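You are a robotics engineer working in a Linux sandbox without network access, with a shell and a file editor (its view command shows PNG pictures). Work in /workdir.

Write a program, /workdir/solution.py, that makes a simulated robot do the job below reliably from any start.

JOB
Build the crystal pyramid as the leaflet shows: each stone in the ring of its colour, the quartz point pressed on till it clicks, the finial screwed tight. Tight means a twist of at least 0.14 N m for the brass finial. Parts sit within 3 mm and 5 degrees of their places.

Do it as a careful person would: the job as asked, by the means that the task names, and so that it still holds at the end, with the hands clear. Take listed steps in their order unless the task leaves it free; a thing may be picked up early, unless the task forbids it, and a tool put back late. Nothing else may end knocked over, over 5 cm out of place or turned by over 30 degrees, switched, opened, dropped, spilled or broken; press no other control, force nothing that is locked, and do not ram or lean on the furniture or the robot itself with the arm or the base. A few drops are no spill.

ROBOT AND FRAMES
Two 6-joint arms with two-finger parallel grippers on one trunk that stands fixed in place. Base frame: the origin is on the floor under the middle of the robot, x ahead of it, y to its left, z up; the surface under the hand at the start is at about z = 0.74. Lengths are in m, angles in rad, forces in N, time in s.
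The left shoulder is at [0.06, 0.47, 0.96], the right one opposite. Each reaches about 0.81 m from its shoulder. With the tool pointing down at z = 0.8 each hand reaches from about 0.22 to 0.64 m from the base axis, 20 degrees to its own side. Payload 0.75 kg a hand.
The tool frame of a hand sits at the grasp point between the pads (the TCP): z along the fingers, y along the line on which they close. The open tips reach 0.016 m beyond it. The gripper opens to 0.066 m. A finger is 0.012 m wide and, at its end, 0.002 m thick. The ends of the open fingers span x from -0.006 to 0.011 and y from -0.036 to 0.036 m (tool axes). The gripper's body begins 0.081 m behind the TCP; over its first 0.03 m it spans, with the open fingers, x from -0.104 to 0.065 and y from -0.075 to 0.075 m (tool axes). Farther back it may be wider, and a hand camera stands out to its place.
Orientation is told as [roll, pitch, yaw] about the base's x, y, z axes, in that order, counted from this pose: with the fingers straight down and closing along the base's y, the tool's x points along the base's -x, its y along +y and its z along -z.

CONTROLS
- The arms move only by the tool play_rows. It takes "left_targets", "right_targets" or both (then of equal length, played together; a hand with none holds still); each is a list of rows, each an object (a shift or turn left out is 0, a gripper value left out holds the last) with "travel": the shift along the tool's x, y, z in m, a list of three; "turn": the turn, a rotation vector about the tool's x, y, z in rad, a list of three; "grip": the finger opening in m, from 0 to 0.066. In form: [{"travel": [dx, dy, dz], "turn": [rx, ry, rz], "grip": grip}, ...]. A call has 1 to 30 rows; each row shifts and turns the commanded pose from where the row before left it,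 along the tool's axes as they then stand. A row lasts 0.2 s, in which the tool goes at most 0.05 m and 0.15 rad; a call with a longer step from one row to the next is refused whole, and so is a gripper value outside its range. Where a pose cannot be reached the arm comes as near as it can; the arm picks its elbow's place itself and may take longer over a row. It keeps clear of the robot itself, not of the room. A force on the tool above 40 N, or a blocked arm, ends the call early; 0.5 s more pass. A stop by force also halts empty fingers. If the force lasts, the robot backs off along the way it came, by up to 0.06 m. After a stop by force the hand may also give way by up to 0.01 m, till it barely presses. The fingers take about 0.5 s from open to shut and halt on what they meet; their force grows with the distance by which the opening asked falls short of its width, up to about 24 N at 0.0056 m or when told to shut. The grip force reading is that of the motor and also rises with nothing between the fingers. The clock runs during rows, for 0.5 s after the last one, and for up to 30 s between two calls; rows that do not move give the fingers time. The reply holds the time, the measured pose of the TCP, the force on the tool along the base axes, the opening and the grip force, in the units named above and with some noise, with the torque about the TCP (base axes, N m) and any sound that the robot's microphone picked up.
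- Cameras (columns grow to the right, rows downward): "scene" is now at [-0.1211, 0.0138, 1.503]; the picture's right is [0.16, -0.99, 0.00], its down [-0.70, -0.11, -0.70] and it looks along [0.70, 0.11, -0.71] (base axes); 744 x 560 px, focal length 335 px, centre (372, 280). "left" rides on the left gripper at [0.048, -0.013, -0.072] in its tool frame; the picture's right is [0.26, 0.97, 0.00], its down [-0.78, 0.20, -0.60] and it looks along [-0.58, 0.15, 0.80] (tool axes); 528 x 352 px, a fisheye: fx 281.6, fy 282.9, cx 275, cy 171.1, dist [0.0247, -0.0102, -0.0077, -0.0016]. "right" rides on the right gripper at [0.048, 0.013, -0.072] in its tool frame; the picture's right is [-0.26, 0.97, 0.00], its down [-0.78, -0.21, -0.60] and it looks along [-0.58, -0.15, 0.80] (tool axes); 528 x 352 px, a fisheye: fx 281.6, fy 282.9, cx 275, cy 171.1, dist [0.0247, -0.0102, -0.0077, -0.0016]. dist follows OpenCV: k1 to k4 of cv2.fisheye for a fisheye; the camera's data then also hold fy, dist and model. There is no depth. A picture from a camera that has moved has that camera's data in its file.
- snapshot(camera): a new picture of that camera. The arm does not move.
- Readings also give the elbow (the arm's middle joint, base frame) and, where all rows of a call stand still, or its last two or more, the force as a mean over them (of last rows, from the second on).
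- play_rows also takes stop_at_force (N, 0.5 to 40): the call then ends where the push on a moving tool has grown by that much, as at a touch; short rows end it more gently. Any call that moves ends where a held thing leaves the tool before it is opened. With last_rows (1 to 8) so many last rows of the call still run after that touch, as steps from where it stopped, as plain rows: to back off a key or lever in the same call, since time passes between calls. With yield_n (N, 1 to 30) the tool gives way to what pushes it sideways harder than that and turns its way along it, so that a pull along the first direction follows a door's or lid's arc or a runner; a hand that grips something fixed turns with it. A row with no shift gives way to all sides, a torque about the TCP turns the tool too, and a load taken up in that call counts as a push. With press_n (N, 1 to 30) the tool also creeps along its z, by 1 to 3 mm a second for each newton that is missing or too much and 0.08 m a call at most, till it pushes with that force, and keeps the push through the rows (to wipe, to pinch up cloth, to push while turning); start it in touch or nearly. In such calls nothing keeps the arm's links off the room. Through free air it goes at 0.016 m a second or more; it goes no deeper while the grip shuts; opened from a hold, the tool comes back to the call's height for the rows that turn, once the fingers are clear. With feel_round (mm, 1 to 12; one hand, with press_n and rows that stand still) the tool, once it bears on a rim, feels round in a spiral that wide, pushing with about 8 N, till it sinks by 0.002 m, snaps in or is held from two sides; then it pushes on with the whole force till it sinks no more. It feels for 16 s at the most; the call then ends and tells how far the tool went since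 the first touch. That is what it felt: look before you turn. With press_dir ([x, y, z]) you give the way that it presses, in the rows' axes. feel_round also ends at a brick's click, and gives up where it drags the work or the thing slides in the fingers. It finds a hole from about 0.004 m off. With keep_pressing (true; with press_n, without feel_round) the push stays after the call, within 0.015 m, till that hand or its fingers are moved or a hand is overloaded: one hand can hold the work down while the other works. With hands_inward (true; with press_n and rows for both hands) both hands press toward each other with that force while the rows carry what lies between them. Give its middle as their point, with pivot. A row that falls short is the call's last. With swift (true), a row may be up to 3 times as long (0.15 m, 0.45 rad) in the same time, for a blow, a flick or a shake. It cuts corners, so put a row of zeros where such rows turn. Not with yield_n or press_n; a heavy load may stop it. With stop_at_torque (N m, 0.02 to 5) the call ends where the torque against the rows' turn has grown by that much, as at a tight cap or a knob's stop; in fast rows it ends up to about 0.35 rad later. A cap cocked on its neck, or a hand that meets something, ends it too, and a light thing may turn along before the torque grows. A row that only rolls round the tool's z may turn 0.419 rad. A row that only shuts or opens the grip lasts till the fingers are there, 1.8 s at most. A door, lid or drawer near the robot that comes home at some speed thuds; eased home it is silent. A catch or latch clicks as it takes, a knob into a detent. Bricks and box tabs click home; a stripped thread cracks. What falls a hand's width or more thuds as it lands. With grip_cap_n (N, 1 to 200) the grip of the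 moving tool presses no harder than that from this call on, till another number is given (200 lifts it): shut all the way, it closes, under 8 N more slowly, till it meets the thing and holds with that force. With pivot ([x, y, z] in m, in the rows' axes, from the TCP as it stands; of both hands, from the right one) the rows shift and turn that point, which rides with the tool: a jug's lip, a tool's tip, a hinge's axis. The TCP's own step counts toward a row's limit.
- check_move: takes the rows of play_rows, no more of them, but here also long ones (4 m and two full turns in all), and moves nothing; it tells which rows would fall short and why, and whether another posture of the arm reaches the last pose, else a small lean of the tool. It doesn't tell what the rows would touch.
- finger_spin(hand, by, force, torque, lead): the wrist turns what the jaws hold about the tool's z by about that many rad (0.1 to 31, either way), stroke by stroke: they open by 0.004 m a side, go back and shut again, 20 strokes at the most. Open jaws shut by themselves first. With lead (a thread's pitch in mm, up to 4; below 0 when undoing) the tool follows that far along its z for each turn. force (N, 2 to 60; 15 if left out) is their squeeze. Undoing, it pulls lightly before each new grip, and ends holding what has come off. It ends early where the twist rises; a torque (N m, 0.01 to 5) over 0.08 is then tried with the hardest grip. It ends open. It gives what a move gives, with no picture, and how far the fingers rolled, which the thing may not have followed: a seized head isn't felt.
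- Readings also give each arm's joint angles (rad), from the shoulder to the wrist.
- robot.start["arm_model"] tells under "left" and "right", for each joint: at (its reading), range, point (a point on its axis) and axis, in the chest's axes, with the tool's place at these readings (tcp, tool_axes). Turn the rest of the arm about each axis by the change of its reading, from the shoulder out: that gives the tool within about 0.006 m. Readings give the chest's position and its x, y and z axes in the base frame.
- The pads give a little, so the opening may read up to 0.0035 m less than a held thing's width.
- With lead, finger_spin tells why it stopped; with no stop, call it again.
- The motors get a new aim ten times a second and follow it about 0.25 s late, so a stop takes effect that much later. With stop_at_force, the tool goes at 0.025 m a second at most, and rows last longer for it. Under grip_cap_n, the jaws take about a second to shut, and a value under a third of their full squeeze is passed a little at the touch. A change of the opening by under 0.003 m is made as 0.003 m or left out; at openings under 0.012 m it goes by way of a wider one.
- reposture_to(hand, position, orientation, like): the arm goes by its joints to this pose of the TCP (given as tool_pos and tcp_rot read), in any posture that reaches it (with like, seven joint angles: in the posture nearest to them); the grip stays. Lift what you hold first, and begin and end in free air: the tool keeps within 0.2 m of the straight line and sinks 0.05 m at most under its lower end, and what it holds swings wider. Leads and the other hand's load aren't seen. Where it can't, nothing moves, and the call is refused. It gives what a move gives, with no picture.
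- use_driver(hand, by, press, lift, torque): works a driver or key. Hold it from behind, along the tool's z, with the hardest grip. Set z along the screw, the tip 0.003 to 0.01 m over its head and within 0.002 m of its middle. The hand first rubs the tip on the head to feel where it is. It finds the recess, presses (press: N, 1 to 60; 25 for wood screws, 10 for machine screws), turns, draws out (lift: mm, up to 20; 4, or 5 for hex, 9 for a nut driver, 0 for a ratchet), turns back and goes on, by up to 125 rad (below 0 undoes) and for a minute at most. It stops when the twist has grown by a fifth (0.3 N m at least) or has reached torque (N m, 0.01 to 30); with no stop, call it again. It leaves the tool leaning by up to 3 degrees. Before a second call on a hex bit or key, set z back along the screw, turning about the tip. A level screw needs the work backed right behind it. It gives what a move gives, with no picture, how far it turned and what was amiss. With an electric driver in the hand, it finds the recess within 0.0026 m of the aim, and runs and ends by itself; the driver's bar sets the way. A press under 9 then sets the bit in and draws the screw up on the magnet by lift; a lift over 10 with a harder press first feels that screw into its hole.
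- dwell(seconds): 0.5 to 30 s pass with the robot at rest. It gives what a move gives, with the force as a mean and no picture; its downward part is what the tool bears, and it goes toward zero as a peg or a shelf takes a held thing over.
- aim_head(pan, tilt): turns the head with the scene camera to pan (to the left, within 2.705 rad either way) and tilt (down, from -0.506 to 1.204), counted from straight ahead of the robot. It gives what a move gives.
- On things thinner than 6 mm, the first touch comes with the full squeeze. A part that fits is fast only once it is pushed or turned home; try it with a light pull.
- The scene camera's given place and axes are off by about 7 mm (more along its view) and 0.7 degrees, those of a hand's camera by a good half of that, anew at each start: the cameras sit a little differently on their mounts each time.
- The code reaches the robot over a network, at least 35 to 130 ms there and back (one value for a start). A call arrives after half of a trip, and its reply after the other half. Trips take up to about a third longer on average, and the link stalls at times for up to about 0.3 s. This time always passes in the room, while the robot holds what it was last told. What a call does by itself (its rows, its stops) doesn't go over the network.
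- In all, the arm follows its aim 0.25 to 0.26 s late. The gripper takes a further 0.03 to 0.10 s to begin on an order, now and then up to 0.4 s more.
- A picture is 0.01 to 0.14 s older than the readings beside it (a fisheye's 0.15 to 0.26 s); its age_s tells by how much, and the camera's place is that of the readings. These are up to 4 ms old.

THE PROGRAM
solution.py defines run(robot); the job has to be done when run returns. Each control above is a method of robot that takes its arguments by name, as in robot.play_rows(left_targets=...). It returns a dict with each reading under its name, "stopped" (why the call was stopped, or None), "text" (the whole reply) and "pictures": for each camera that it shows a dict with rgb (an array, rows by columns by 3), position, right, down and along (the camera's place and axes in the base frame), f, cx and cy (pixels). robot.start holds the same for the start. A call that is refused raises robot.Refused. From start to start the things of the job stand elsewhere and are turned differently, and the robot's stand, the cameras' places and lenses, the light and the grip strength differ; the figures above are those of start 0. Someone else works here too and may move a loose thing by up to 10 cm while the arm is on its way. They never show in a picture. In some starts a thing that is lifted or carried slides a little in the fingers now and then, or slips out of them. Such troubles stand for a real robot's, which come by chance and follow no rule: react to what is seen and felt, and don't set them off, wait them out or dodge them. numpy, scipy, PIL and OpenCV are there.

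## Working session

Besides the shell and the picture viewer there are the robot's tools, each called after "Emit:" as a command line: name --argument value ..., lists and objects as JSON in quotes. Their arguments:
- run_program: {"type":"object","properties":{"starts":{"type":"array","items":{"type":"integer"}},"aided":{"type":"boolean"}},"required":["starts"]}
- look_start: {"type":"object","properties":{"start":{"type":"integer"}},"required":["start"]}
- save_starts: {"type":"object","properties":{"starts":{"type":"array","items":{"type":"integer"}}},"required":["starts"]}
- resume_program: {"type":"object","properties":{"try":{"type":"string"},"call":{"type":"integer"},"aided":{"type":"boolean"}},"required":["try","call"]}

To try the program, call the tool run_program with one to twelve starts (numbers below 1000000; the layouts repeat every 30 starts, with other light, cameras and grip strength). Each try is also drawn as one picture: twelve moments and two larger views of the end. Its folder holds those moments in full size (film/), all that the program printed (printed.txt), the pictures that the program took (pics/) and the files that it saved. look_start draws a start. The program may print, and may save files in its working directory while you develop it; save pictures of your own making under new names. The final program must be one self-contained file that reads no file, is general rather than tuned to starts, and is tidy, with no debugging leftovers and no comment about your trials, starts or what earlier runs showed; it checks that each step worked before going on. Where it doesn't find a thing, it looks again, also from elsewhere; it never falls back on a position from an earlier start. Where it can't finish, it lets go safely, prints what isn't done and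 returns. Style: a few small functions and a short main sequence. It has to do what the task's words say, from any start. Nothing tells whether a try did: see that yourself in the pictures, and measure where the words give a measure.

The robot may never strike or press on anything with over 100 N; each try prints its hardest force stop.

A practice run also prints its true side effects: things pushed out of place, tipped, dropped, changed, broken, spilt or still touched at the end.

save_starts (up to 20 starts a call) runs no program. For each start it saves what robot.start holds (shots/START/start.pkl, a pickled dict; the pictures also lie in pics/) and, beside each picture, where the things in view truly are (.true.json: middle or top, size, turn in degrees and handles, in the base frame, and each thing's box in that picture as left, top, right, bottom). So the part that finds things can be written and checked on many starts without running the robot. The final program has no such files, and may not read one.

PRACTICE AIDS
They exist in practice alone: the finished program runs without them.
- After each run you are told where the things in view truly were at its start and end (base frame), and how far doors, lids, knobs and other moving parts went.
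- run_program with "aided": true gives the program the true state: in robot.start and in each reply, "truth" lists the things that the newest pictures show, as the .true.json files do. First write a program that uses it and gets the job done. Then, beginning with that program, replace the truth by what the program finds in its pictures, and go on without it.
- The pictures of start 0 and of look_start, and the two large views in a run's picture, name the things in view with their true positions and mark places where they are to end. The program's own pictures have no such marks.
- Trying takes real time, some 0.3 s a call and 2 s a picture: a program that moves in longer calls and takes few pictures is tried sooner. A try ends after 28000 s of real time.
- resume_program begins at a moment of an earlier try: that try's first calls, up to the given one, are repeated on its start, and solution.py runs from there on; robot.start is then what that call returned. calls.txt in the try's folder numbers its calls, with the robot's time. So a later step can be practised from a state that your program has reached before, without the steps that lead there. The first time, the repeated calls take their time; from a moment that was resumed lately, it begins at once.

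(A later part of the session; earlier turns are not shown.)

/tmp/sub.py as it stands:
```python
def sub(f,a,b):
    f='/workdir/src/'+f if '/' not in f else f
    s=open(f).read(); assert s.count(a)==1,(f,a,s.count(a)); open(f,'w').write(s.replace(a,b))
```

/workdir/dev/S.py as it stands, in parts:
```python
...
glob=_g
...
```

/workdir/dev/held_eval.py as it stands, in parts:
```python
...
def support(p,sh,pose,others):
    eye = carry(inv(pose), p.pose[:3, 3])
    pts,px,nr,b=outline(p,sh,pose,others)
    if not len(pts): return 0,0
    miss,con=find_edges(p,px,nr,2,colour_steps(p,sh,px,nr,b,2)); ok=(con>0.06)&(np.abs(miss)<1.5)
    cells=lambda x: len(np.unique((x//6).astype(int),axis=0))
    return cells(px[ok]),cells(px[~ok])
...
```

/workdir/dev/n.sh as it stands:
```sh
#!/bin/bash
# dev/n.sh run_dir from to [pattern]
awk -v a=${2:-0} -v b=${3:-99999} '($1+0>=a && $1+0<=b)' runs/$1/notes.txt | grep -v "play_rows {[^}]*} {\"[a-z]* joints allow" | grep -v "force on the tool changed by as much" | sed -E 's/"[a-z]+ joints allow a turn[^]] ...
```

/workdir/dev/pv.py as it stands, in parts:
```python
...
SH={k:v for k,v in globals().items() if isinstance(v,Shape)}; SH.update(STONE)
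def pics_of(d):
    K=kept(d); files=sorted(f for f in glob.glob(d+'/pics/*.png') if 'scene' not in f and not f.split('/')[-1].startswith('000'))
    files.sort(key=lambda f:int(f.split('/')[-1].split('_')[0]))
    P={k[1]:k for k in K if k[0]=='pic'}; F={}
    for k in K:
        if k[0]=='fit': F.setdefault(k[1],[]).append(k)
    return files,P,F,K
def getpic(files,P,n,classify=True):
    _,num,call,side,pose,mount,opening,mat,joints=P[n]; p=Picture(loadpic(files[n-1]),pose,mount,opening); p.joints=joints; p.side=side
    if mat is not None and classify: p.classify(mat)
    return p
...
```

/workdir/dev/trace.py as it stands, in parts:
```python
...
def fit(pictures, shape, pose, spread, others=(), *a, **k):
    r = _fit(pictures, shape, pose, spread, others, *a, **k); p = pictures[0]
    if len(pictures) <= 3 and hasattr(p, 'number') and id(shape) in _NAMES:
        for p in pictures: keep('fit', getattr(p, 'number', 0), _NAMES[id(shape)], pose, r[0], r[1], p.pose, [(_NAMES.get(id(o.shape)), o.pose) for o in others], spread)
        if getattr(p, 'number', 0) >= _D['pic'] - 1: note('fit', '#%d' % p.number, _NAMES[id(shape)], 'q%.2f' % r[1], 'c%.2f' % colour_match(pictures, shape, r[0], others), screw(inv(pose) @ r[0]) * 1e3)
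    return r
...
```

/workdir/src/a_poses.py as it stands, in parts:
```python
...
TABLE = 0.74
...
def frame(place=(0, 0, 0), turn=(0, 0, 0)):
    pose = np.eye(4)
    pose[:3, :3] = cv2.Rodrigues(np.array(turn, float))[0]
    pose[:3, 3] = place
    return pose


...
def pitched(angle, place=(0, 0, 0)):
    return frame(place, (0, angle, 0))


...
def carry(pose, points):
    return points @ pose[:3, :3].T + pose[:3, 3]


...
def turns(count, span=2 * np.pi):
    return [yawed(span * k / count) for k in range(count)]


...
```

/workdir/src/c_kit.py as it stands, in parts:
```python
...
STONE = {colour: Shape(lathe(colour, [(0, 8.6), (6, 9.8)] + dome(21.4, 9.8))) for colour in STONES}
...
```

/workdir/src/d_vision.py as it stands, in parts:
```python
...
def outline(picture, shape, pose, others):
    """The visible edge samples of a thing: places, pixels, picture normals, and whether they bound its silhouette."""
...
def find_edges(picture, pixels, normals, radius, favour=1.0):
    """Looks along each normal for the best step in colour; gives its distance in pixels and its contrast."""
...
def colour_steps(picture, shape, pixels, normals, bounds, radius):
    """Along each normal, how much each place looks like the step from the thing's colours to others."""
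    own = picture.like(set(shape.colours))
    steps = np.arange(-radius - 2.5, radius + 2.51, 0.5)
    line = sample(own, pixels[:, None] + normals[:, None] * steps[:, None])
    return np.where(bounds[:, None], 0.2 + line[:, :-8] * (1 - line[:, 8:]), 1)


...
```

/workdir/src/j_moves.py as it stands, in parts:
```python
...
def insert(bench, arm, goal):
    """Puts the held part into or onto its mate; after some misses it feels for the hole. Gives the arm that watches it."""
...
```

View /tmp/v.png

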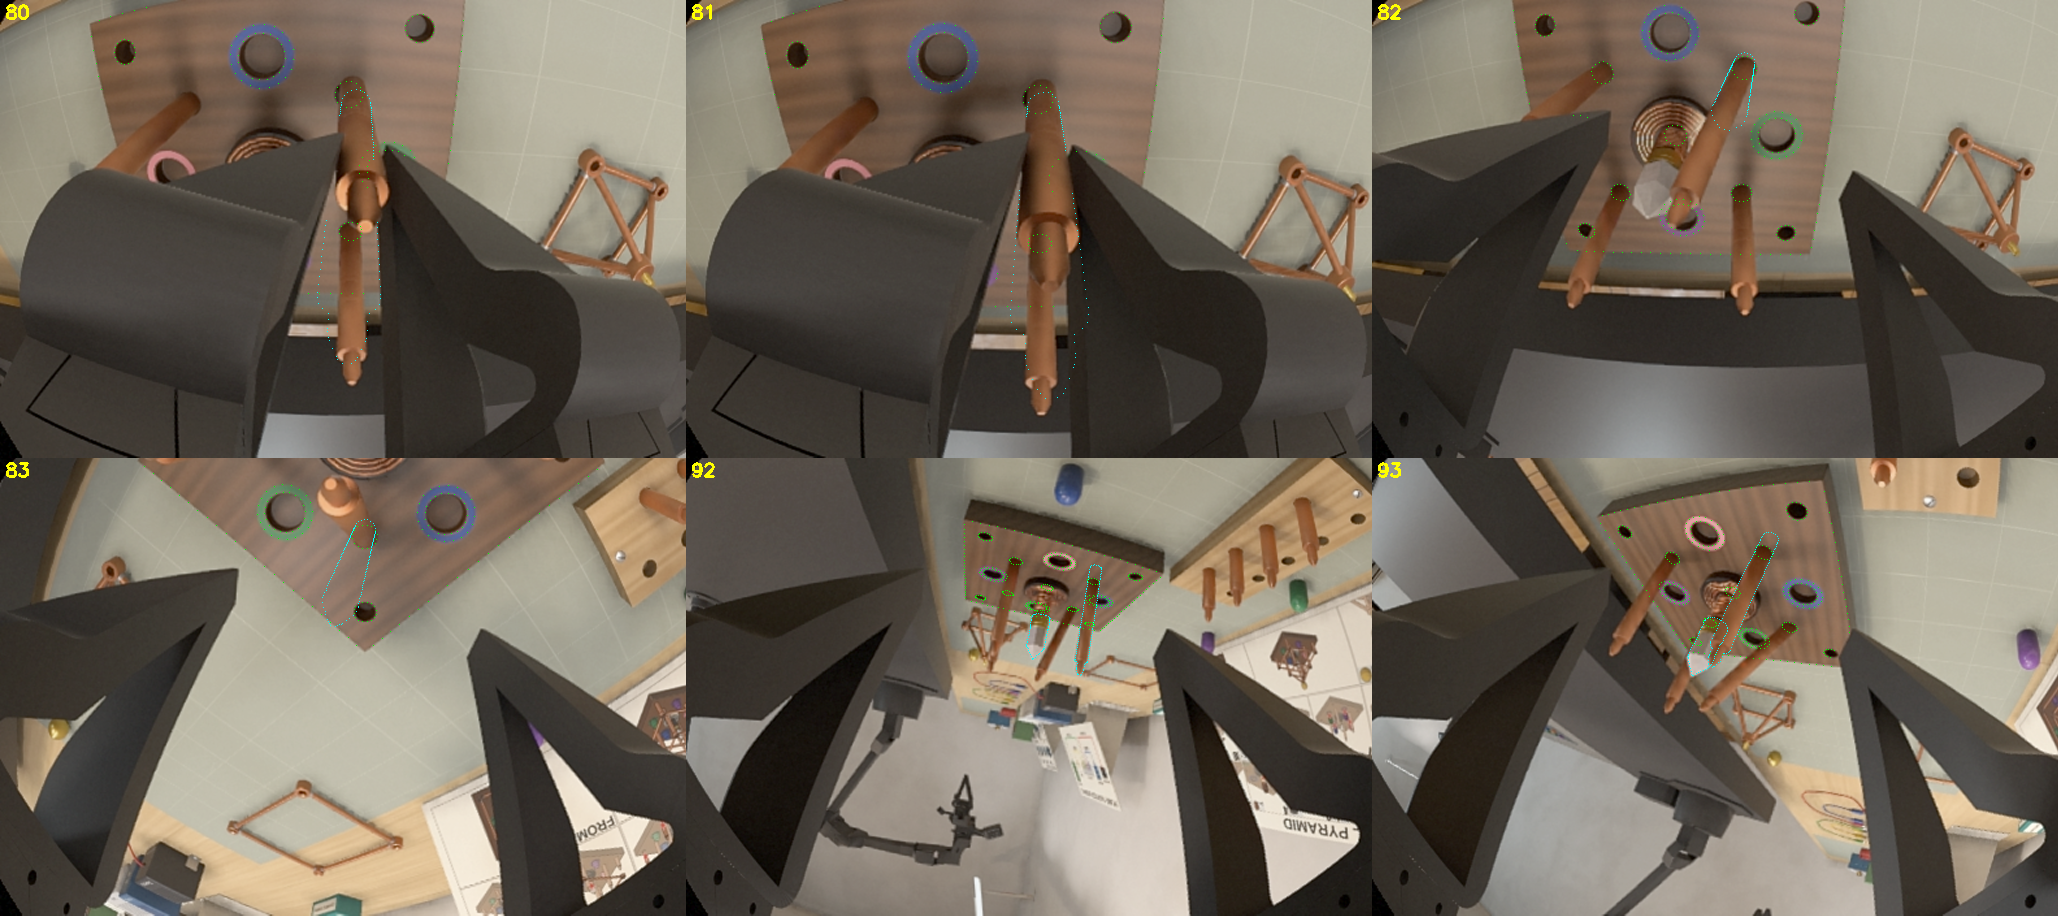

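```bash
cd /workdir && grep -B2 "check_seat.*NONE" runs/017_start1{23,26,28,31,37}/notes.txt | sed -E 's/runs.017_start//; s/.notes.txt.//; s/ +/ /g' | cut -c1-110; grep -h -B1 "check_seat coil FITTED" runs/017_*/notes.txt | grep "fit #" | awk '{print $6,$7}' | tr '\n' ';'
```

```text
123 254 506 fit #53 COIL q0.76 c0.00 [ 0.9 0.2 0.2 -5.8 6.1 -0. ]
123 254 506 fit #53 COIL q0.76 c0.00 [ 0.9 0.2 0.2 -6.8 6.1 -0. ]
123 254 506 check_seat coil NONE 
--
126 128 292 fit #36 SPINDLE q0.48 c0.91 [ 0.7 -0.2 -0.2 -6.4 10.4 -0. ]
126 128 292 fit #36 SPINDLE q0.48 c0.91 [ 0.8 -0.2 -0.2 -9. 10.4 0. ]
126 128 292 check_seat spindle NONE 
--
128 272 565 fit #56 COIL q0.68 c0.00 [-0. -0.7 0.1 4.7 2.6 0. ]
128 272 565 fit #56 COIL q0.67 c0.85 [ 0.1 -0.6 0.1 7.2 5.2 0. ]
128 272 565 check_seat coil NONE 
--
131 232 461 fit #50 COIL q0.75 c0.00 [ 0. -0.9 0.3 6.3 3. -0. ]
131 232 461 fit #50 COIL q0.64 c0.46 [ 2.2 -0.3 0.2 9.9 20. 0.1]
131 232 461 check_seat coil NONE 
--
137 222 451 fit #50 COIL q0.78 c0.00 [-0.8 0.6 0.1 -9. -3.1 -0. ]
137 222 451 fit #50 COIL q0.80 c0.00 [-0.7 0.6 0.1 -9.4 -3.4 -0. ]
137 222 451 check_seat coil NONE 
q0.71 c0.96;q0.59 c0.85;q0.62 c0.85;q0.52 c0.85;q0.66 c0.96;q0.68 c0.92;q0.65 c0.96;q0.73 c0.76;q0.66 c0.62;q0.75 c0.83;q0.60 c0.96;q0.56 c0.96;q0.74 c0.91;
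```

```bash
cd /workdir && python3 dev/ins.py 017 | grep -E "quartz|tie fra|pyramid|finial" | cut -c1-250; N=70 dev/n.sh 017_start126 0 9999 "rolled|gap " | cut -c1-150 | tail -22
```

```text
123 329 quartz  l T(-0.,-0.7 z64 F1) t(z64) P(1.1,0.3 z63 5s) FITTED [0.6 0.2 -0.1 2. 4.1 -0.]
123 837 tie fra r t(z81) t(z65) t(z64) LOOSE [-1.3 0.7 2.3 -17.1 -25.9 8.8]
123 875 tie fra l T(0.8,-0.8 z61 F4) FITTED [0.5 -0.5 0.3 4.5 -3.7 -6.4]
123 925 pyramid l T(0.7,-1.6 z110 F4) FITTED [0.7 -1. -0.6 5.2 -4.6 -2.5]
123 974 finial l T(1.2,-1.4 z183 F1) FITTED [-1.4 0.2 0.8 -0.9 -8.7 -3.3]
124 274 quartz  r T(0.4,1.5 z71 F0) L T(0.4,0.5 z67 F-2) L t(z74) T(-0.6,-1.3 z66 F-1) P(0.5,2.4 z64 18s) L T(1.3,0.3 z65 F2) t(z64) P(0.5,0.8 z64 17s) P(0.8,0.3 z62 22s) FITTED [0.5 0.2 0.5 -3.8 8.5 0.]
126 221 quartz  l T(1.8,-4.2 z70 F2) L T(1.1,-2. z62 F4) P(-2.1,2.9 z57 5s) FITTED [-0. -0.2 -0. 2.2 -0.1 0.]
126 641 tie fra r T(-0.4,1.2 z61 F2) SEATED [1.6 0.2 -1.3 -8.3 7.8 -4.9]
126 700 pyramid r t(z110) FITTED [-0.2 0.3 0.6 -2.3 -4.3 -0.9]
126 751 finial l T(0.2,-0.7 z183 F-1) SEATED [0.9 0.4 0.7 -2.1 8.8 -90.3]
127 222 quartz  r T(0.5,3.8 z72 F3) L t(z77) T(-0.2,2.6 z70 F3) L T(0.7,1.7 z63 F3) P(-1.,-3.4 z48 4s) FITTED [0.6 0.9 0.5 -8.5 5.5 -0.]
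128 317 quartz  l T(1.3,-1.7 z60 F5) P(-1.4,1.1 z59 5s) FITTED [-0.4 -1.1 0.5 18.9 0.7 0.]
128 746 tie fra l T(1.4,-1.7 z60 F4) FITTED [0.3 -0.8 -1.3 -14.1 4.6 3.2]
128 794 pyramid l T(0.8,-1.9 z114 F2) t(z114) FITTED [-0.3 0.1 1.1 4.7 -15.5 -2.3]
128 843 finial l T(2.3,-2.7 z183 F4) FITTED [-1.1 0.3 1.1 -4.9 -9.7 -3.6]
130 309 quartz  l T(0.6,-1.8 z62 F5) P(-0.6,1.8 z60 5s) FITTED [0.8 -0.5 0.2 5.1 6.6 -0.]
130 705 tie fra r t(z61) FITTED [-0.4 -0.9 -1.1 8.5 -2. 1.5]
130 733 pyramid r t(z109) FITTED [-0.4 -0.5 -0.2 3.2 1.4 0.7]
130 782 finial l T(0.4,-1. z183 F-0) FITTED [0.4 -1. 0.4 0.4 5. -2.4]
131 277 quartz  l T(0.9,-1. z64 F6) t(z64) P(-1.7,0.1 z61 5s) FITTED [-0.4 -0.5 0.3 4.9 -5.7 0.]
131 683 tie fra r T(0.3,3. z63 F4) SEATED [-1.3 -0.4 1.6 12.7 1.8 1.7]
131 743 pyramid r t(z115) t(z114) FITTED [0.1 0.2 1. -8.2 4.3 6.]
131 794 finial l T(0.1,-0.1 z182 F-0) SEATED [-2.8 -0.5 1. 3.2 -14.5 14.3]
132 192 quartz  l T(1.5,-1.2 z63 F5) t(z64) P(-2.2,-0.1 z59 5s) P(-3.6,5.1 z47 13s) FITTED [-1.5 -0.9 1.1 6.2 -23.2 0.]
132 679 tie fra r T(0.1,-0.6 z60 F-0) FITTED [-0.2 0.6 0.9 -5.2 0.6 1.4]
132 707 pyramid l t(z113) t(z113) FITTED [-0.6 -0.3 1.3 -6.1 -10.5 1.2]
132 754 finial l T(-0.8,-0.2 z183 F0) FITTED [-0.4 0.4 0.6 -10.9 -3. -1.5]
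134 255 quartz  l T(1.3,-1.2 z63 F5) t(z63) P(-0.4,2. z60 5s) FITTED [1.2 -0.5 0.5 0.2 17.7 -0.]
134 637 tie fra r t(z62) LOOSE [1.1 1.4 1.5 -17.6 13.9 12.3]
134 666 tie fra l T(0.4,-0.6 z59 F3) FITTED [-0.5 -0.3 -0.8 -6.6 2.1 -3.1]
134 743 pyramid l t(z110) FITTED [0.2 -0.8 -0.1 -0.1 -10.6 1.8]
134 788 finial l T(-0.3,-0.8 z182 F-1) FITTED [0.3 -0.6 0.5 3.5 -0.8 1.9]
135 376 quartz  l T(2.5,-1.5 z63 F5) P(-0.8,1.6 z61 5s) FITTED [0.6 -0.7 0.1 0.6 8. 0.]
135 813 tie fra r t(z78) t(z65) t(z62) t(z58) FITTED [-0.4 -0.5 -1.8 1. -2.6 1.3]
135 849 pyramid l T(1.8,-0.4 z109 F2) FITTED [0.3 0.6 -0.3 5.5 8.8 3.2]
135 897 finial l T(-0.5,0.6 z182 F0) FITTED [-0.1 -0.6 0.7 8.8 1.5 -2.7]
137 269 quartz  l T(0.8,-0.6 z64 F5) t(z64) P(-1.1,0.6 z62 5s) FITTED [0.5 0.8 0.1 -6.8 -3.5 0.]
137 623 tie fra r T(0.9,0.9 z61 F4) FITTED [-0.2 1. 0. -1.1 -7.7 4.6]
137 650 pyramid l T(-0.9,0.2 z113 F0) T(0.,0.1 z113 F-0) FITTED [-0.3 0.7 1.2 6.2 -10.6 -1.2]
137 701 finial l T(-0.4,0.2 z184 F-1) FITTED [0.7 0. -0.4 1.4 4. -0.9]
138 239 quartz  l T(1.7,-2.1 z64 F5) t(z64) P(-1.,1.3 z63 5s) FITTED [0.3 -0.8 0.1 6.6 -2.4 -0.]
138 677 tie fra r T(1.1,1.5 z62 F3) FITTED [-0.6 1. -0.5 -8. -12.5 9.2]
138 707 pyramid r t(z110) SEATED [-1.9 0.9 -1.5 -0.2 -17.5 2.]
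138 769 finial l T(-0.4,-0.2 z183 F0) FITTED [0.1 0.5 1. -0.6 1.5 3.9]
 784 1476 gap 3.5
 786 1485 rolled roll (2.1,) [1.1 -1.1 4.1] z 189.66 [3.2 -3.3 0.3] j6 2.09 T 0.00 gf 0 
 789 1494 rolled roll (-2.1,) [-0.5 -1.4 -0.7] z 178.2 [0.1 -0.5 6.4] j6 -2.10 T 0.03 gf 25 
 791 1495 gap 2.42
 793 1504 rolled roll (2.1,) [0.4 -0.6 4.3] z 188.86 [-0.3 1. -1.4] j6 2.09 T 0.00 gf 0 
 796 1513 rolled roll (-2.1,) [-0.3 -0.5 -0.7] z 176.91 [-0.7 -1.5 6.6] j6 -2.10 T 0.03 gf 24 
 798 1514 gap 2.6
 800 1522 rolled roll (2.1,) [1. -1.4 2.7] z 186.87 [1. -1.1 -0.7] j6 2.08 T -0.01 gf 0 
 803 1531 rolled roll (-2.1,) [-0.4 1.2 -0.7] z 176.59 [0.2 -1.5 3.3] j6 -2.10 T 0.05 gf 24 
 805 1532 gap 1.73
 807 1541 rolled roll (2.1,) [0.5 -0.8 4.2] z 187.89 [0.5 -1.5 -0.6] j6 2.09 T -0.02 gf 0 
 810 1550 rolled roll (-2.1,) [-0.9 -0.3 -0.5] z 175.98 [0.3 0.2 2.1] j6 -2.10 T 0.03 gf 24 
 812 1551 gap 2.91
 814 1560 rolled roll (2.1,) [1. -1.2 3.7] z 186.66 [0.7 -0.3 -1. ] j6 2.08 T -0.05 gf 0 
 817 1569 rolled roll (-2.1,) [-1.2 -0.1 -0.3] z 177.81 [-1.8 0.7 1.9] j6 -2.10 T 0.10 gf 24 
 819 1570 gap 2.41
 821 1578 rolled roll (2.1,) [0.4 -1.2 3.8] z 189.51 [0.2 -1. -1.3] j6 2.08 T 0.02 gf 0 
 824 1583 rolled roll (-2.1,) stopped in row 3 (left hand): the torque grew by the amount asked; the commanded pose is now the measured one [0.5 -0.2 
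 826 1584 gap 0.0
 828 1587 rolled roll (2.1,) [-0.1 0.2 2.1] z 189.58 [1.4 -2.8 -1.6] j6 2.10 T -0.02 gf 0 
 831 1592 rolled roll (-2.1,) stopped in row 4 (left hand): the torque grew by the amount asked; the commanded pose is now the measured one [0.3 0.1 -
 833 1593 gap 0.41
```

```bash
cd /workdir && for r in runs/017_start*; do echo -n "${r: -3}: "; grep -E "rolled roll \(-2.1" $r/notes.txt | sed -E 's/.*(stopped in row [0-9]+)?.*j6 (\S+) T (\S+) gf (\S+).*/\2:\3/' | tr '\n' ' '; echo; done; cat runs/017_start126/printed.txt | tail -5; ls runs/017_start126; cat runs/016_start114/notes.txt | grep -iE "twist|step|T " | tail -40 | cut -c1-160
```

```text
123: -2.10:0.01 -2.10:0.04 -2.10:0.04 -2.10:0.04 -2.10:0.06 -2.10:0.09 -2.10:0.03 -2.10:0.03 -2.10:0.12 1.76:-0.02 2.04:-0.02 
124: 
126: -2.10:0.02 -2.10:0.03 -2.10:0.06 -2.10:0.00 -2.10:0.03 -2.10:0.03 -2.10:0.05 -2.10:0.03 -2.10:0.10 1.79:-0.03 1.77:-0.03 
127: 
128: -2.10:0.03 -2.10:0.01 -2.10:0.01 -2.09:0.05 -2.10:0.06 -2.10:0.00 -2.10:-0.01 -2.10:0.05 -2.08:0.10 1.86:0.01 1.84:0.00 
130: -2.10:0.04 -2.09:0.03 -2.09:0.07 -2.09:0.01 -2.09:0.05 -2.09:0.05 -2.09:0.01 -2.09:0.02 -2.08:0.06 1.75:-0.03 1.95:0.01 
131: -2.09:0.00 -2.09:0.05 -2.09:0.02 -2.10:-0.01 -2.10:0.00 -2.10:0.03 -2.10:0.02 -2.10:0.02 -2.08:0.13 1.52:0.01 1.92:-0.05 
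132: -2.09:-0.01 -2.09:0.05 -2.09:0.01 -2.09:0.04 -2.09:0.04 -2.09:-0.02 -2.09:0.05 -2.09:0.04 -2.08:0.11 1.83:0.02 1.99:0.00 
134: -2.10:0.03 -2.10:0.08 -2.11:0.00 -2.10:0.03 -2.10:-0.03 -2.10:0.08 -2.10:0.01 -2.10:0.05 -2.09:0.17 1.76:0.02 1.94:0.02 
135: -2.10:0.00 -2.10:0.04 -2.10:0.05 -2.10:0.03 -2.10:0.02 -2.10:0.04 -2.10:0.06 -2.10:0.03 -2.09:0.11 1.61:0.01 1.88:0.01 
137: -2.09:0.01 -2.09:0.04 -2.09:0.06 -2.09:0.07 -2.09:0.06 -2.09:0.00 -2.10:0.01 -2.09:0.03 -2.08:0.13 1.70:0.00 2.02:0.02 
138: -2.09:0.05 -2.10:0.01 -2.09:0.03 -2.10:0.01 -2.09:0.03 -2.10:-0.01 -2.09:-0.01 -2.10:0.01 -2.09:0.12 1.79:0.01 2.00:0.01 
Trouble: the spindle is not to be seen.
The pyramid is built.
calls.txt
film
film.png
keep.pkl
log.pkl
notes.txt
pics
printed.txt
solution.py
 108  1450  fit #16 PLINTH q0.78 c0.85 [ 0.4 -0.1  0.1  0.  -0.1  1. ]
 108  1450  fit #16 PYRAMID q0.62 c0.66 [-0.9 -0.8  0.3 -8.6 -2.1 -1.9]
 108  1450  fit #16 FINIAL q0.80 c0.98 [ 0.2 -0.1 -2.4  2.3  2.4  0. ]
 110  1453    back j6 1.708 z 190.8 w 26.4 gf 13.0 T 0.01 [ 0.2 -0.5  0.4]
 111  1453    back j6 1.735 z 190.9 w 26.4 gf 12.6 T -0.04 [ 1.4 -2.2 -0.6]
 112  1454    back j6 1.755 z 190.9 w 26.4 gf 12.3 T -0.04 [ 0.  -1.6  0.6]
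 113  1455    back j6 1.778 z 191.1 w 26.4 gf 12.6 T -0.03 [-0.7 -0.2  0. ]
 115  1456  fit #17 PLINTH q0.85 c0.63 [-0.6  0.3  0.1  0.1  0.   3.5]
 115  1456  fit #17 PYRAMID q0.62 c0.70 [-0.4 -1.1  0.  -3.  -2.6 -2.2]
 115  1456  fit #17 FINIAL q0.75 c0.98 [ 0.2  0.1 -2.8  0.4  1.6  0. ]
 117  1458  cap 200 j6 2.002 z 185.1 w 25.8 gf 32.8 T 0.03 [ 0.5 -1.2  5.7]
 118  1459    step j6 1.969 z 185.1 w 25.8 gf 33.3 T 0.05 [-1.3  0.5  4.5]
 119  1460    step j6 1.940 z 185.1 w 25.8 gf 33.3 T 0.14 [ 1.  -0.9  8.5]
 120  1461    step j6 1.906 z 184.8 w 25.8 gf 33.3 T 0.12 [ 2.7 -2.7  8.4]
 121  1462    step j6 1.859 z 185.0 w 25.8 gf 33.0 T 0.16 [ 1.7 -1.1  3.8]
 122  1463    step j6 1.826 z 185.0 w 25.8 gf 33.3 T 0.18 [ 4.  -2.5  7.8]
 123  1463    step j6 1.787 z 185.0 w 25.8 gf 33.1 T 0.20 [ 2.6 -1.9  4.5]
 124  1464    step j6 1.745 z 185.0 w 25.8 gf 32.7 T 0.22 [ 0.2 -1.4  4.1]
 125  1465    step j6 1.717 z 185.0 w 25.8 gf 33.1 T 0.27 [-0.1 -1.5  3.4]
 126  1466    step j6 1.672 z 185.0 w 25.8 gf 32.4 T 0.26 [ 1.7 -2.1  5.3]
 127  1466    step j6 1.626 z 185.1 w 25.8 gf 32.7 T 0.26 [ 1.8 -1.3  3.5]
 128  1467    step j6 1.595 z 185.0 w 25.8 gf 33.4 T 0.30 [ 0.4 -1.7  3.3]
 129  1468    step j6 1.559 z 185.1 w 25.8 gf 32.8 T 0.31 [ 1.3 -2.2  2.2]
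 130  1468  fit #18 PLINTH q0.70 c0.53 [ 0.5 -0.6 -0.1  0.1  0.  -4.6]
 130  1468  fit #18 PYRAMID q0.63 c0.69 [  -0.    -1.9    0.1   -1.    -1.6 -142.8]
 130  1468  fit #18 FINIAL q0.67 c0.98 [-0.   0.1 -2.4 -1.2 -0.2  0. ]
 130  1468  tight roof q0.63 [  -0.    -1.9    0.1   -1.    -1.6 -142.8] finial q0.67 [-0.   0.1 66.6] plinth yaw 3069.4
 132  1469  fit #19 PLINTH q0.80 c0.77 [-0.7  0.2  0.1 -0.1 -0.2  2.3]
 132  1469  fit #19 PYRAMID q0.61 c0.68 [ 0.2 -1.4  0.1 -5.4 -2.9  1.4]
 132  1469  fit #19 FINIAL q0.83 c0.98 [ 0.2  0.  -2.7  0.2  2.7  0. ]
 134  1472    back j6 1.535 z 184.8 w 26.1 gf 33.0 T -0.06 [-1.6  1.7  1.4]
 135  1472    back j6 1.560 z 184.6 w 26.1 gf 33.3 T -0.07 [1.6 0.  5.5]
 136  1473    back j6 1.579 z 184.7 w 26.1 gf 33.1 T -0.14 [0.  0.6 3.3]
 137  1474    back j6 1.606 z 184.8 w 26.1 gf 33.0 T -0.11 [ 0.6 -0.1  6.2]
 139  1475  fit #20 PLINTH q0.86 c0.86 [ 0.8 -0.1  0.2 -0.1 -0.1  0.3]
 139  1475  fit #20 PYRAMID q0.63 c0.66 [-0.5 -0.8  0.4 -9.5 -3.7  9.5]
 139  1475  fit #20 FINIAL q0.79 c0.98 [ 0.1 -0.  -2.6  1.3  0.7  0. ]
 149  1501  fit #23 PLINTH q0.84 c0.90 [-0.6  0.4  1.2  0.2  0.7 -1.2]
 149  1501  fit #23 PYRAMID q0.72 c0.97 [ 0.1  0.1  1.3  1.3 -2.   1.8]
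 149  1501  fit #23 FINIAL q0.70 c0.92 [ 0.1 -0.1  0.2 -0.3  0.9 -0. ]
```

```bash
cd /workdir && cat dev/sub.py && cat > /tmp/e1.py <<'E'
import sys; sys.path.insert(0,'/workdir/dev')
from sub import sub
sub('d_vision', '''def colour_match(''', '''def support(pictures, shape, pose, others):
    """How much of a thing's outline the pictures bear out, less half of what they do not, in stretches of six pixels."""
    total = 0
    for picture in pictures:
        _, pixels, normals, bounds = outline(picture, shape, pose, others)
        misses, contrasts = find_edges(picture, pixels, normals, 2, colour_steps(picture, shape, pixels, normals, bounds, 2))
        found = (contrasts > 0.06) & (np.abs(misses) < 1.5)
        total += len(np.unique(pixels[found] // 6, axis=0)) - len(np.unique(pixels[~found] // 6, axis=0)) / 2
    return total


def challenge(pictures, shape, favourite, starts, spread, others, pivot):
    """Fits a thing from other starts, about a pivot. Gives the best of these fits if it clearly beats the favourite, else that."""
    rivals = [fit(pictures, shape, start, spread, others, (18, 12, 8, 6, 4, 3, 2, 2), inv(start) @ pivot) for start in starts]
    return max([favourite] + [rival for rival in rivals if rival[1] > 0.5],
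               key=lambda result: support(pictures, shape, result[0], others) + 6 * (result is favourite))


def colour_match(''')
E
python3 /tmp/e1.py; cat > /tmp/seat.py <<'E'
import sys; sys.path.insert(0,'/workdir/dev')
from pv import *
import types
def cases(d):
    files,P,F,K=pics_of(d); groups=[]
    for k in K:
        if k[0]=='fit' and abs(k[8][0]-0.0012)<1e-9:
            if groups and np.array_equal(groups[-1][0][4],k[4]): groups[-1].append(k)
            else: groups.append([k])
    cache={}
    for g,h in zip(groups[::2],groups[1::2]):
        k=max(g[0],h[0],key=lambda k:k[5])
        if not(k[2] in STONE or k[2] in ('TALL_POST','SHORT_POST','SPINDLE')): continue
        if k[2] not in STONE and k[5]>0.7: continue
        pics=[]
        for j in g:
            if j[1] not in cache: cache[j[1]]=getpic(files,P,j[1])
            p=cache[j[1]]; p.pose=j[6]; pics.append(p)
        yield g[0][1],k[2],k[3],pics,[types.SimpleNamespace(shape=SH[n],pose=T) for n,T in k[7] if n],k[4],k[5]
for d in sorted(glob.glob('/workdir/runs/017_start*'))[int(sys.argv[1])::2]:
    for n,name,seat,pics,others,pose,q in cases(d):
        shape=SH[name]; depth=TABLE+0.026-seat[2,3]; t0=time.time()
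        mouth=seat@frame((0,0,depth))
        starts=[mouth@turn@pitched(lean)@frame((0,0,-sunk)) for lean,sunk in ((0.12,0.007),(0.3,0.004 if name not in STONE else 0.006)) for turn in turns(8)]
        rivals=[fit(pics,shape,s,[0.0012,0.0012,0.002,0.08,0.08,0.01],others,(18,12,8,6,4,3,2,2),inv(s)@mouth) for s in starts]
        S=[support(pics,shape,r[0],others) for r in rivals]; b=rivals[int(np.argmax(S))]; s0=support(pics,shape,pose,others)
        ast=lambda T:norm(carry(T,shape.skin)-carry(seat,shape.skin),axis=1).max()*1e3
        print(d[-3:],n,name[:6],len(pics),'q%.2f s%.0f a%.1f | q%.2f s%.0f a%.1f tilt%.0f z%.1f  gain %.0f'%(q,s0,ast(pose),b[1],max(S),ast(b[0]),np.degrees(np.arccos(b[0][2,2])),(b[0][2,3]-seat[2,3])*1e3,max(S)-s0),'%.1fs'%(time.time()-t0),flush=True)
E
export OMP_NUM_THREADS=1 OPENBLAS_NUM_THREADS=1; python3 /tmp/seat.py 0 > /tmp/s0.txt & python3 /tmp/seat.py 1 > /tmp/s1.txt; wait; cat /tmp/s0.txt /tmp/s1.txt | wc -l;  cat /tmp/s0.txt /tmp/s1.txt | awk '$15>=3' | sort -k15 -n -r | head -50
```

```text
def sub(f,a,b):
    f='/workdir/src/'+f if '/' not in f else f
    s=open(f).read(); assert s.count(a)==1,(f,a,s.count(a)); open(f,'w').write(s.replace(a,b))
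0Traceback (most recent call last):
  File "/tmp/e1.py", line 3, in <module>
    sub('d_vision', '''def colour_match(''', '''def support(pictures, shape, pose, others):
    ~~~^^^^^^^^^^^^^^^^^^^^^^^^^^^^^^^^^^^^^^^^^^^^^^^^^^^^^^^^^^^^^^^^^^^^^^^^^^^^^^^^^^^^
        """How much of a thing's outline the pictures bear out, less half of what they do not, in stretches of six pixels."""
        ^^^^^^^^^^^^^^^^^^^^^^^^^^^^^^^^^^^^^^^^^^^^^^^^^^^^^^^^^^^^^^^^^^^^^^^^^^^^^^^^^^^^^^^^^^^^^^^^^^^^^^^^^^^^^^^^^^^^^
    ...<15 lines>...
    
    
    def colour_match(''')
    ^^^^^^^^^^^^^^^^^^^^^
  File "/workdir/dev/sub.py", line 3, in sub
    s=open(f).read(); assert s.count(a)==1,(f,a,s.count(a)); open(f,'w').write(s.replace(a,b))
      ~~~~^^^
FileNotFoundError: [Errno 2] No such file or directory: '/workdir/src/d_vision'
Traceback (most recent call last):
  File "/tmp/seat.py", line 26, in <module>
    S=[support(pics,shape,r[0],others) for r in rivals]; b=rivals[int(np.argmax(S))]; s0=support(pics,shape,pose,others)
       ^^^^^^^
NameError: name 'support' is not defined
Traceback (most recent call last):
  File "/tmp/seat.py", line 26, in <module>
    S=[support(pics,shape,r[0],others) for r in rivals]; b=rivals[int(np.argmax(S))]; s0=support(pics,shape,pose,others)
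       ^^^^^^^
NameError: name 'support' is not defined
```

```bash
cd /workdir && sed -i "s/'d_vision'/'d_vision.py'/" /tmp/e1.py && python3 /tmp/e1.py; export OMP_NUM_THREADS=1 OPENBLAS_NUM_THREADS=1; python3 /tmp/seat.py 0 > /tmp/s0.txt & python3 /tmp/seat.py 1 > /tmp/s1.txt; wait; cat /tmp/s0.txt /tmp/s1.txt | wc -l;  cat /tmp/s0.txt /tmp/s1.txt | awk '$15>=3' | sort -k15 -n -r | head -50
```

```text
116
127 161 TALL_P 3 q0.27 s8 a1.0 | q0.91 s86 a45.1 tilt22 z11.6  gain 77 3.0s
127 95 TALL_P 3 q0.28 s8 a1.0 | q0.89 s84 a47.0 tilt22 z11.6  gain 76 3.1s
127 139 TALL_P 3 q0.24 s6 a3.4 | q0.92 s80 a46.8 tilt22 z11.6  gain 75 3.4s
127 117 TALL_P 3 q0.27 s8 a3.5 | q0.90 s82 a46.6 tilt21 z11.4  gain 75 3.2s
127 82 TALL_P 1 q0.51 s6 a8.8 | q0.83 s55 a45.2 tilt21 z13.2  gain 50 0.7s
127 83 TALL_P 1 q0.17 s-5 a3.7 | q0.75 s20 a45.2 tilt22 z12.0  gain 26 0.7s
131 135 purple 3 q0.35 s7 a4.7 | q0.89 s30 a15.4 tilt26 z4.8  gain 24 3.0s
138 130 pink 3 q0.78 s24 a1.3 | q0.83 s33 a3.6 tilt9 z1.5  gain 10 2.6s
126 104 green 1 q0.80 s10 a1.2 | q0.74 s20 a8.8 tilt6 z1.7  gain 10 0.9s
132 121 green 1 q0.81 s14 a0.7 | q0.83 s23 a15.2 tilt4 z2.1  gain 9 0.7s
123 127 pink 3 q0.65 s18 a1.6 | q0.71 s27 a21.6 tilt5 z1.7  gain 9 2.2s
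137 100 green 1 q0.53 s9 a2.5 | q0.74 s17 a16.2 tilt8 z2.6  gain 8 0.9s
132 63 TALL_P 1 q0.67 s10 a1.7 | q0.49 s18 a31.4 tilt16 z12.2  gain 8 0.7s
132 110 pink 1 q0.82 s14 a0.4 | q0.84 s22 a3.3 tilt2 z2.7  gain 8 0.7s
131 88 blue 1 q0.75 s10 a1.3 | q0.78 s18 a3.9 tilt5 z2.5  gain 8 1.0s
138 110 green 1 q0.83 s14 a1.2 | q0.79 s22 a15.0 tilt4 z2.7  gain 7 0.9s
135 151 purple 3 q0.72 s25 a1.8 | q0.68 s32 a21.0 tilt5 z2.7  gain 7 2.1s
135 151 pink 3 q0.72 s16 a1.5 | q0.79 s23 a16.5 tilt8 z2.8  gain 7 2.1s
132 138 green 3 q0.72 s20 a1.3 | q0.72 s26 a20.0 tilt10 z3.3  gain 7 2.2s
130 103 blue 1 q0.76 s10 a1.2 | q0.70 s18 a9.0 tilt0 z2.1  gain 7 1.2s
138 97 pink 3 q0.71 s27 a1.5 | q0.74 s32 a2.8 tilt7 z1.2  gain 6 2.9s
138 130 blue 3 q0.78 s23 a1.6 | q0.82 s29 a15.4 tilt7 z3.2  gain 6 3.5s
138 103 purple 1 q0.89 s16 a0.8 | q0.85 s22 a9.4 tilt6 z2.9  gain 6 0.8s
137 88 blue 1 q0.87 s13 a1.2 | q0.82 s19 a16.1 tilt11 z2.2  gain 6 0.8s
137 117 pink 3 q0.83 s20 a1.3 | q0.83 s26 a16.0 tilt8 z1.5  gain 6 3.0s
137 117 blue 3 q0.83 s19 a0.7 | q0.88 s24 a8.8 tilt5 z1.6  gain 6 3.1s
135 128 pink 1 q0.80 s12 a0.4 | q0.80 s18 a18.6 tilt1 z2.1  gain 6 0.7s
134 102 purple 1 q0.88 s16 a1.3 | q0.87 s22 a22.4 tilt13 z5.1  gain 6 0.7s
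132 138 pink 3 q0.66 s20 a1.1 | q0.68 s26 a21.6 tilt13 z1.7  gain 6 2.0s
131 112 green 1 q0.62 s16 a1.1 | q0.72 s22 a20.8 tilt3 z2.5  gain 6 1.2s
131 108 purple 1 q0.64 s9 a0.6 | q0.60 s16 a23.5 tilt22 z4.2  gain 6 1.1s
130 118 green 1 q0.84 s12 a1.1 | q0.81 s18 a9.0 tilt5 z1.8  gain 6 1.2s
128 118 green 1 q0.79 s12 a0.9 | q0.77 s18 a17.6 tilt12 z3.0  gain 6 0.6s
138 130 purple 3 q0.72 s24 a1.8 | q0.75 s30 a20.1 tilt8 z0.7  gain 5 3.3s
138 130 green 3 q0.80 s26 a0.8 | q0.82 s31 a19.7 tilt5 z2.4  gain 5 3.1s
135 154 green 3 q0.88 s28 a0.7 | q0.88 s32 a2.0 tilt3 z0.7  gain 5 2.7s
134 129 pink 3 q0.86 s26 a0.9 | q0.90 s30 a15.2 tilt5 z1.4  gain 5 2.1s
131 135 pink 3 q0.72 s17 a1.1 | q0.71 s22 a9.5 tilt9 z1.4  gain 5 3.2s
128 141 blue 3 q0.87 s13 a0.8 | q0.79 s18 a20.0 tilt13 z2.6  gain 5 1.8s
128 106 blue 1 q0.85 s13 a0.9 | q0.86 s18 a19.3 tilt4 z2.1  gain 5 0.7s
123 172 purple 3 q0.74 s22 a0.5 | q0.77 s28 a3.0 tilt8 z1.0  gain 5 3.0s
137 92 pink 1 q0.71 s11 a1.4 | q0.71 s15 a19.3 tilt9 z2.7  gain 4 0.8s
137 117 purple 3 q0.77 s24 a1.7 | q0.81 s28 a9.5 tilt6 z-0.5  gain 4 2.2s
135 41 pink 3 q0.21 s10 a0.7 | q0.31 s14 a18.2 tilt18 z4.4  gain 4 2.5s
135 176 purple 3 q0.92 s26 a1.4 | q0.92 s30 a21.1 tilt4 z2.1  gain 4 3.5s
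135 176 pink 3 q0.87 s20 a1.3 | q0.85 s24 a8.9 tilt5 z2.2  gain 4 3.3s
135 151 blue 3 q0.88 s20 a2.0 | q0.85 s24 a20.8 tilt6 z2.6  gain 4 2.1s
135 141 purple 1 q0.81 s18 a0.7 | q0.83 s23 a14.5 tilt4 z1.6  gain 4 0.9s
134 95 pink 1 q0.89 s19 a0.8 | q0.87 s22 a9.5 tilt12 z0.6  gain 4 1.2s
134 91 blue 1 q0.82 s17 a0.8 | q0.82 s22 a19.3 tilt11 z0.7  gain 4 1.1s
```

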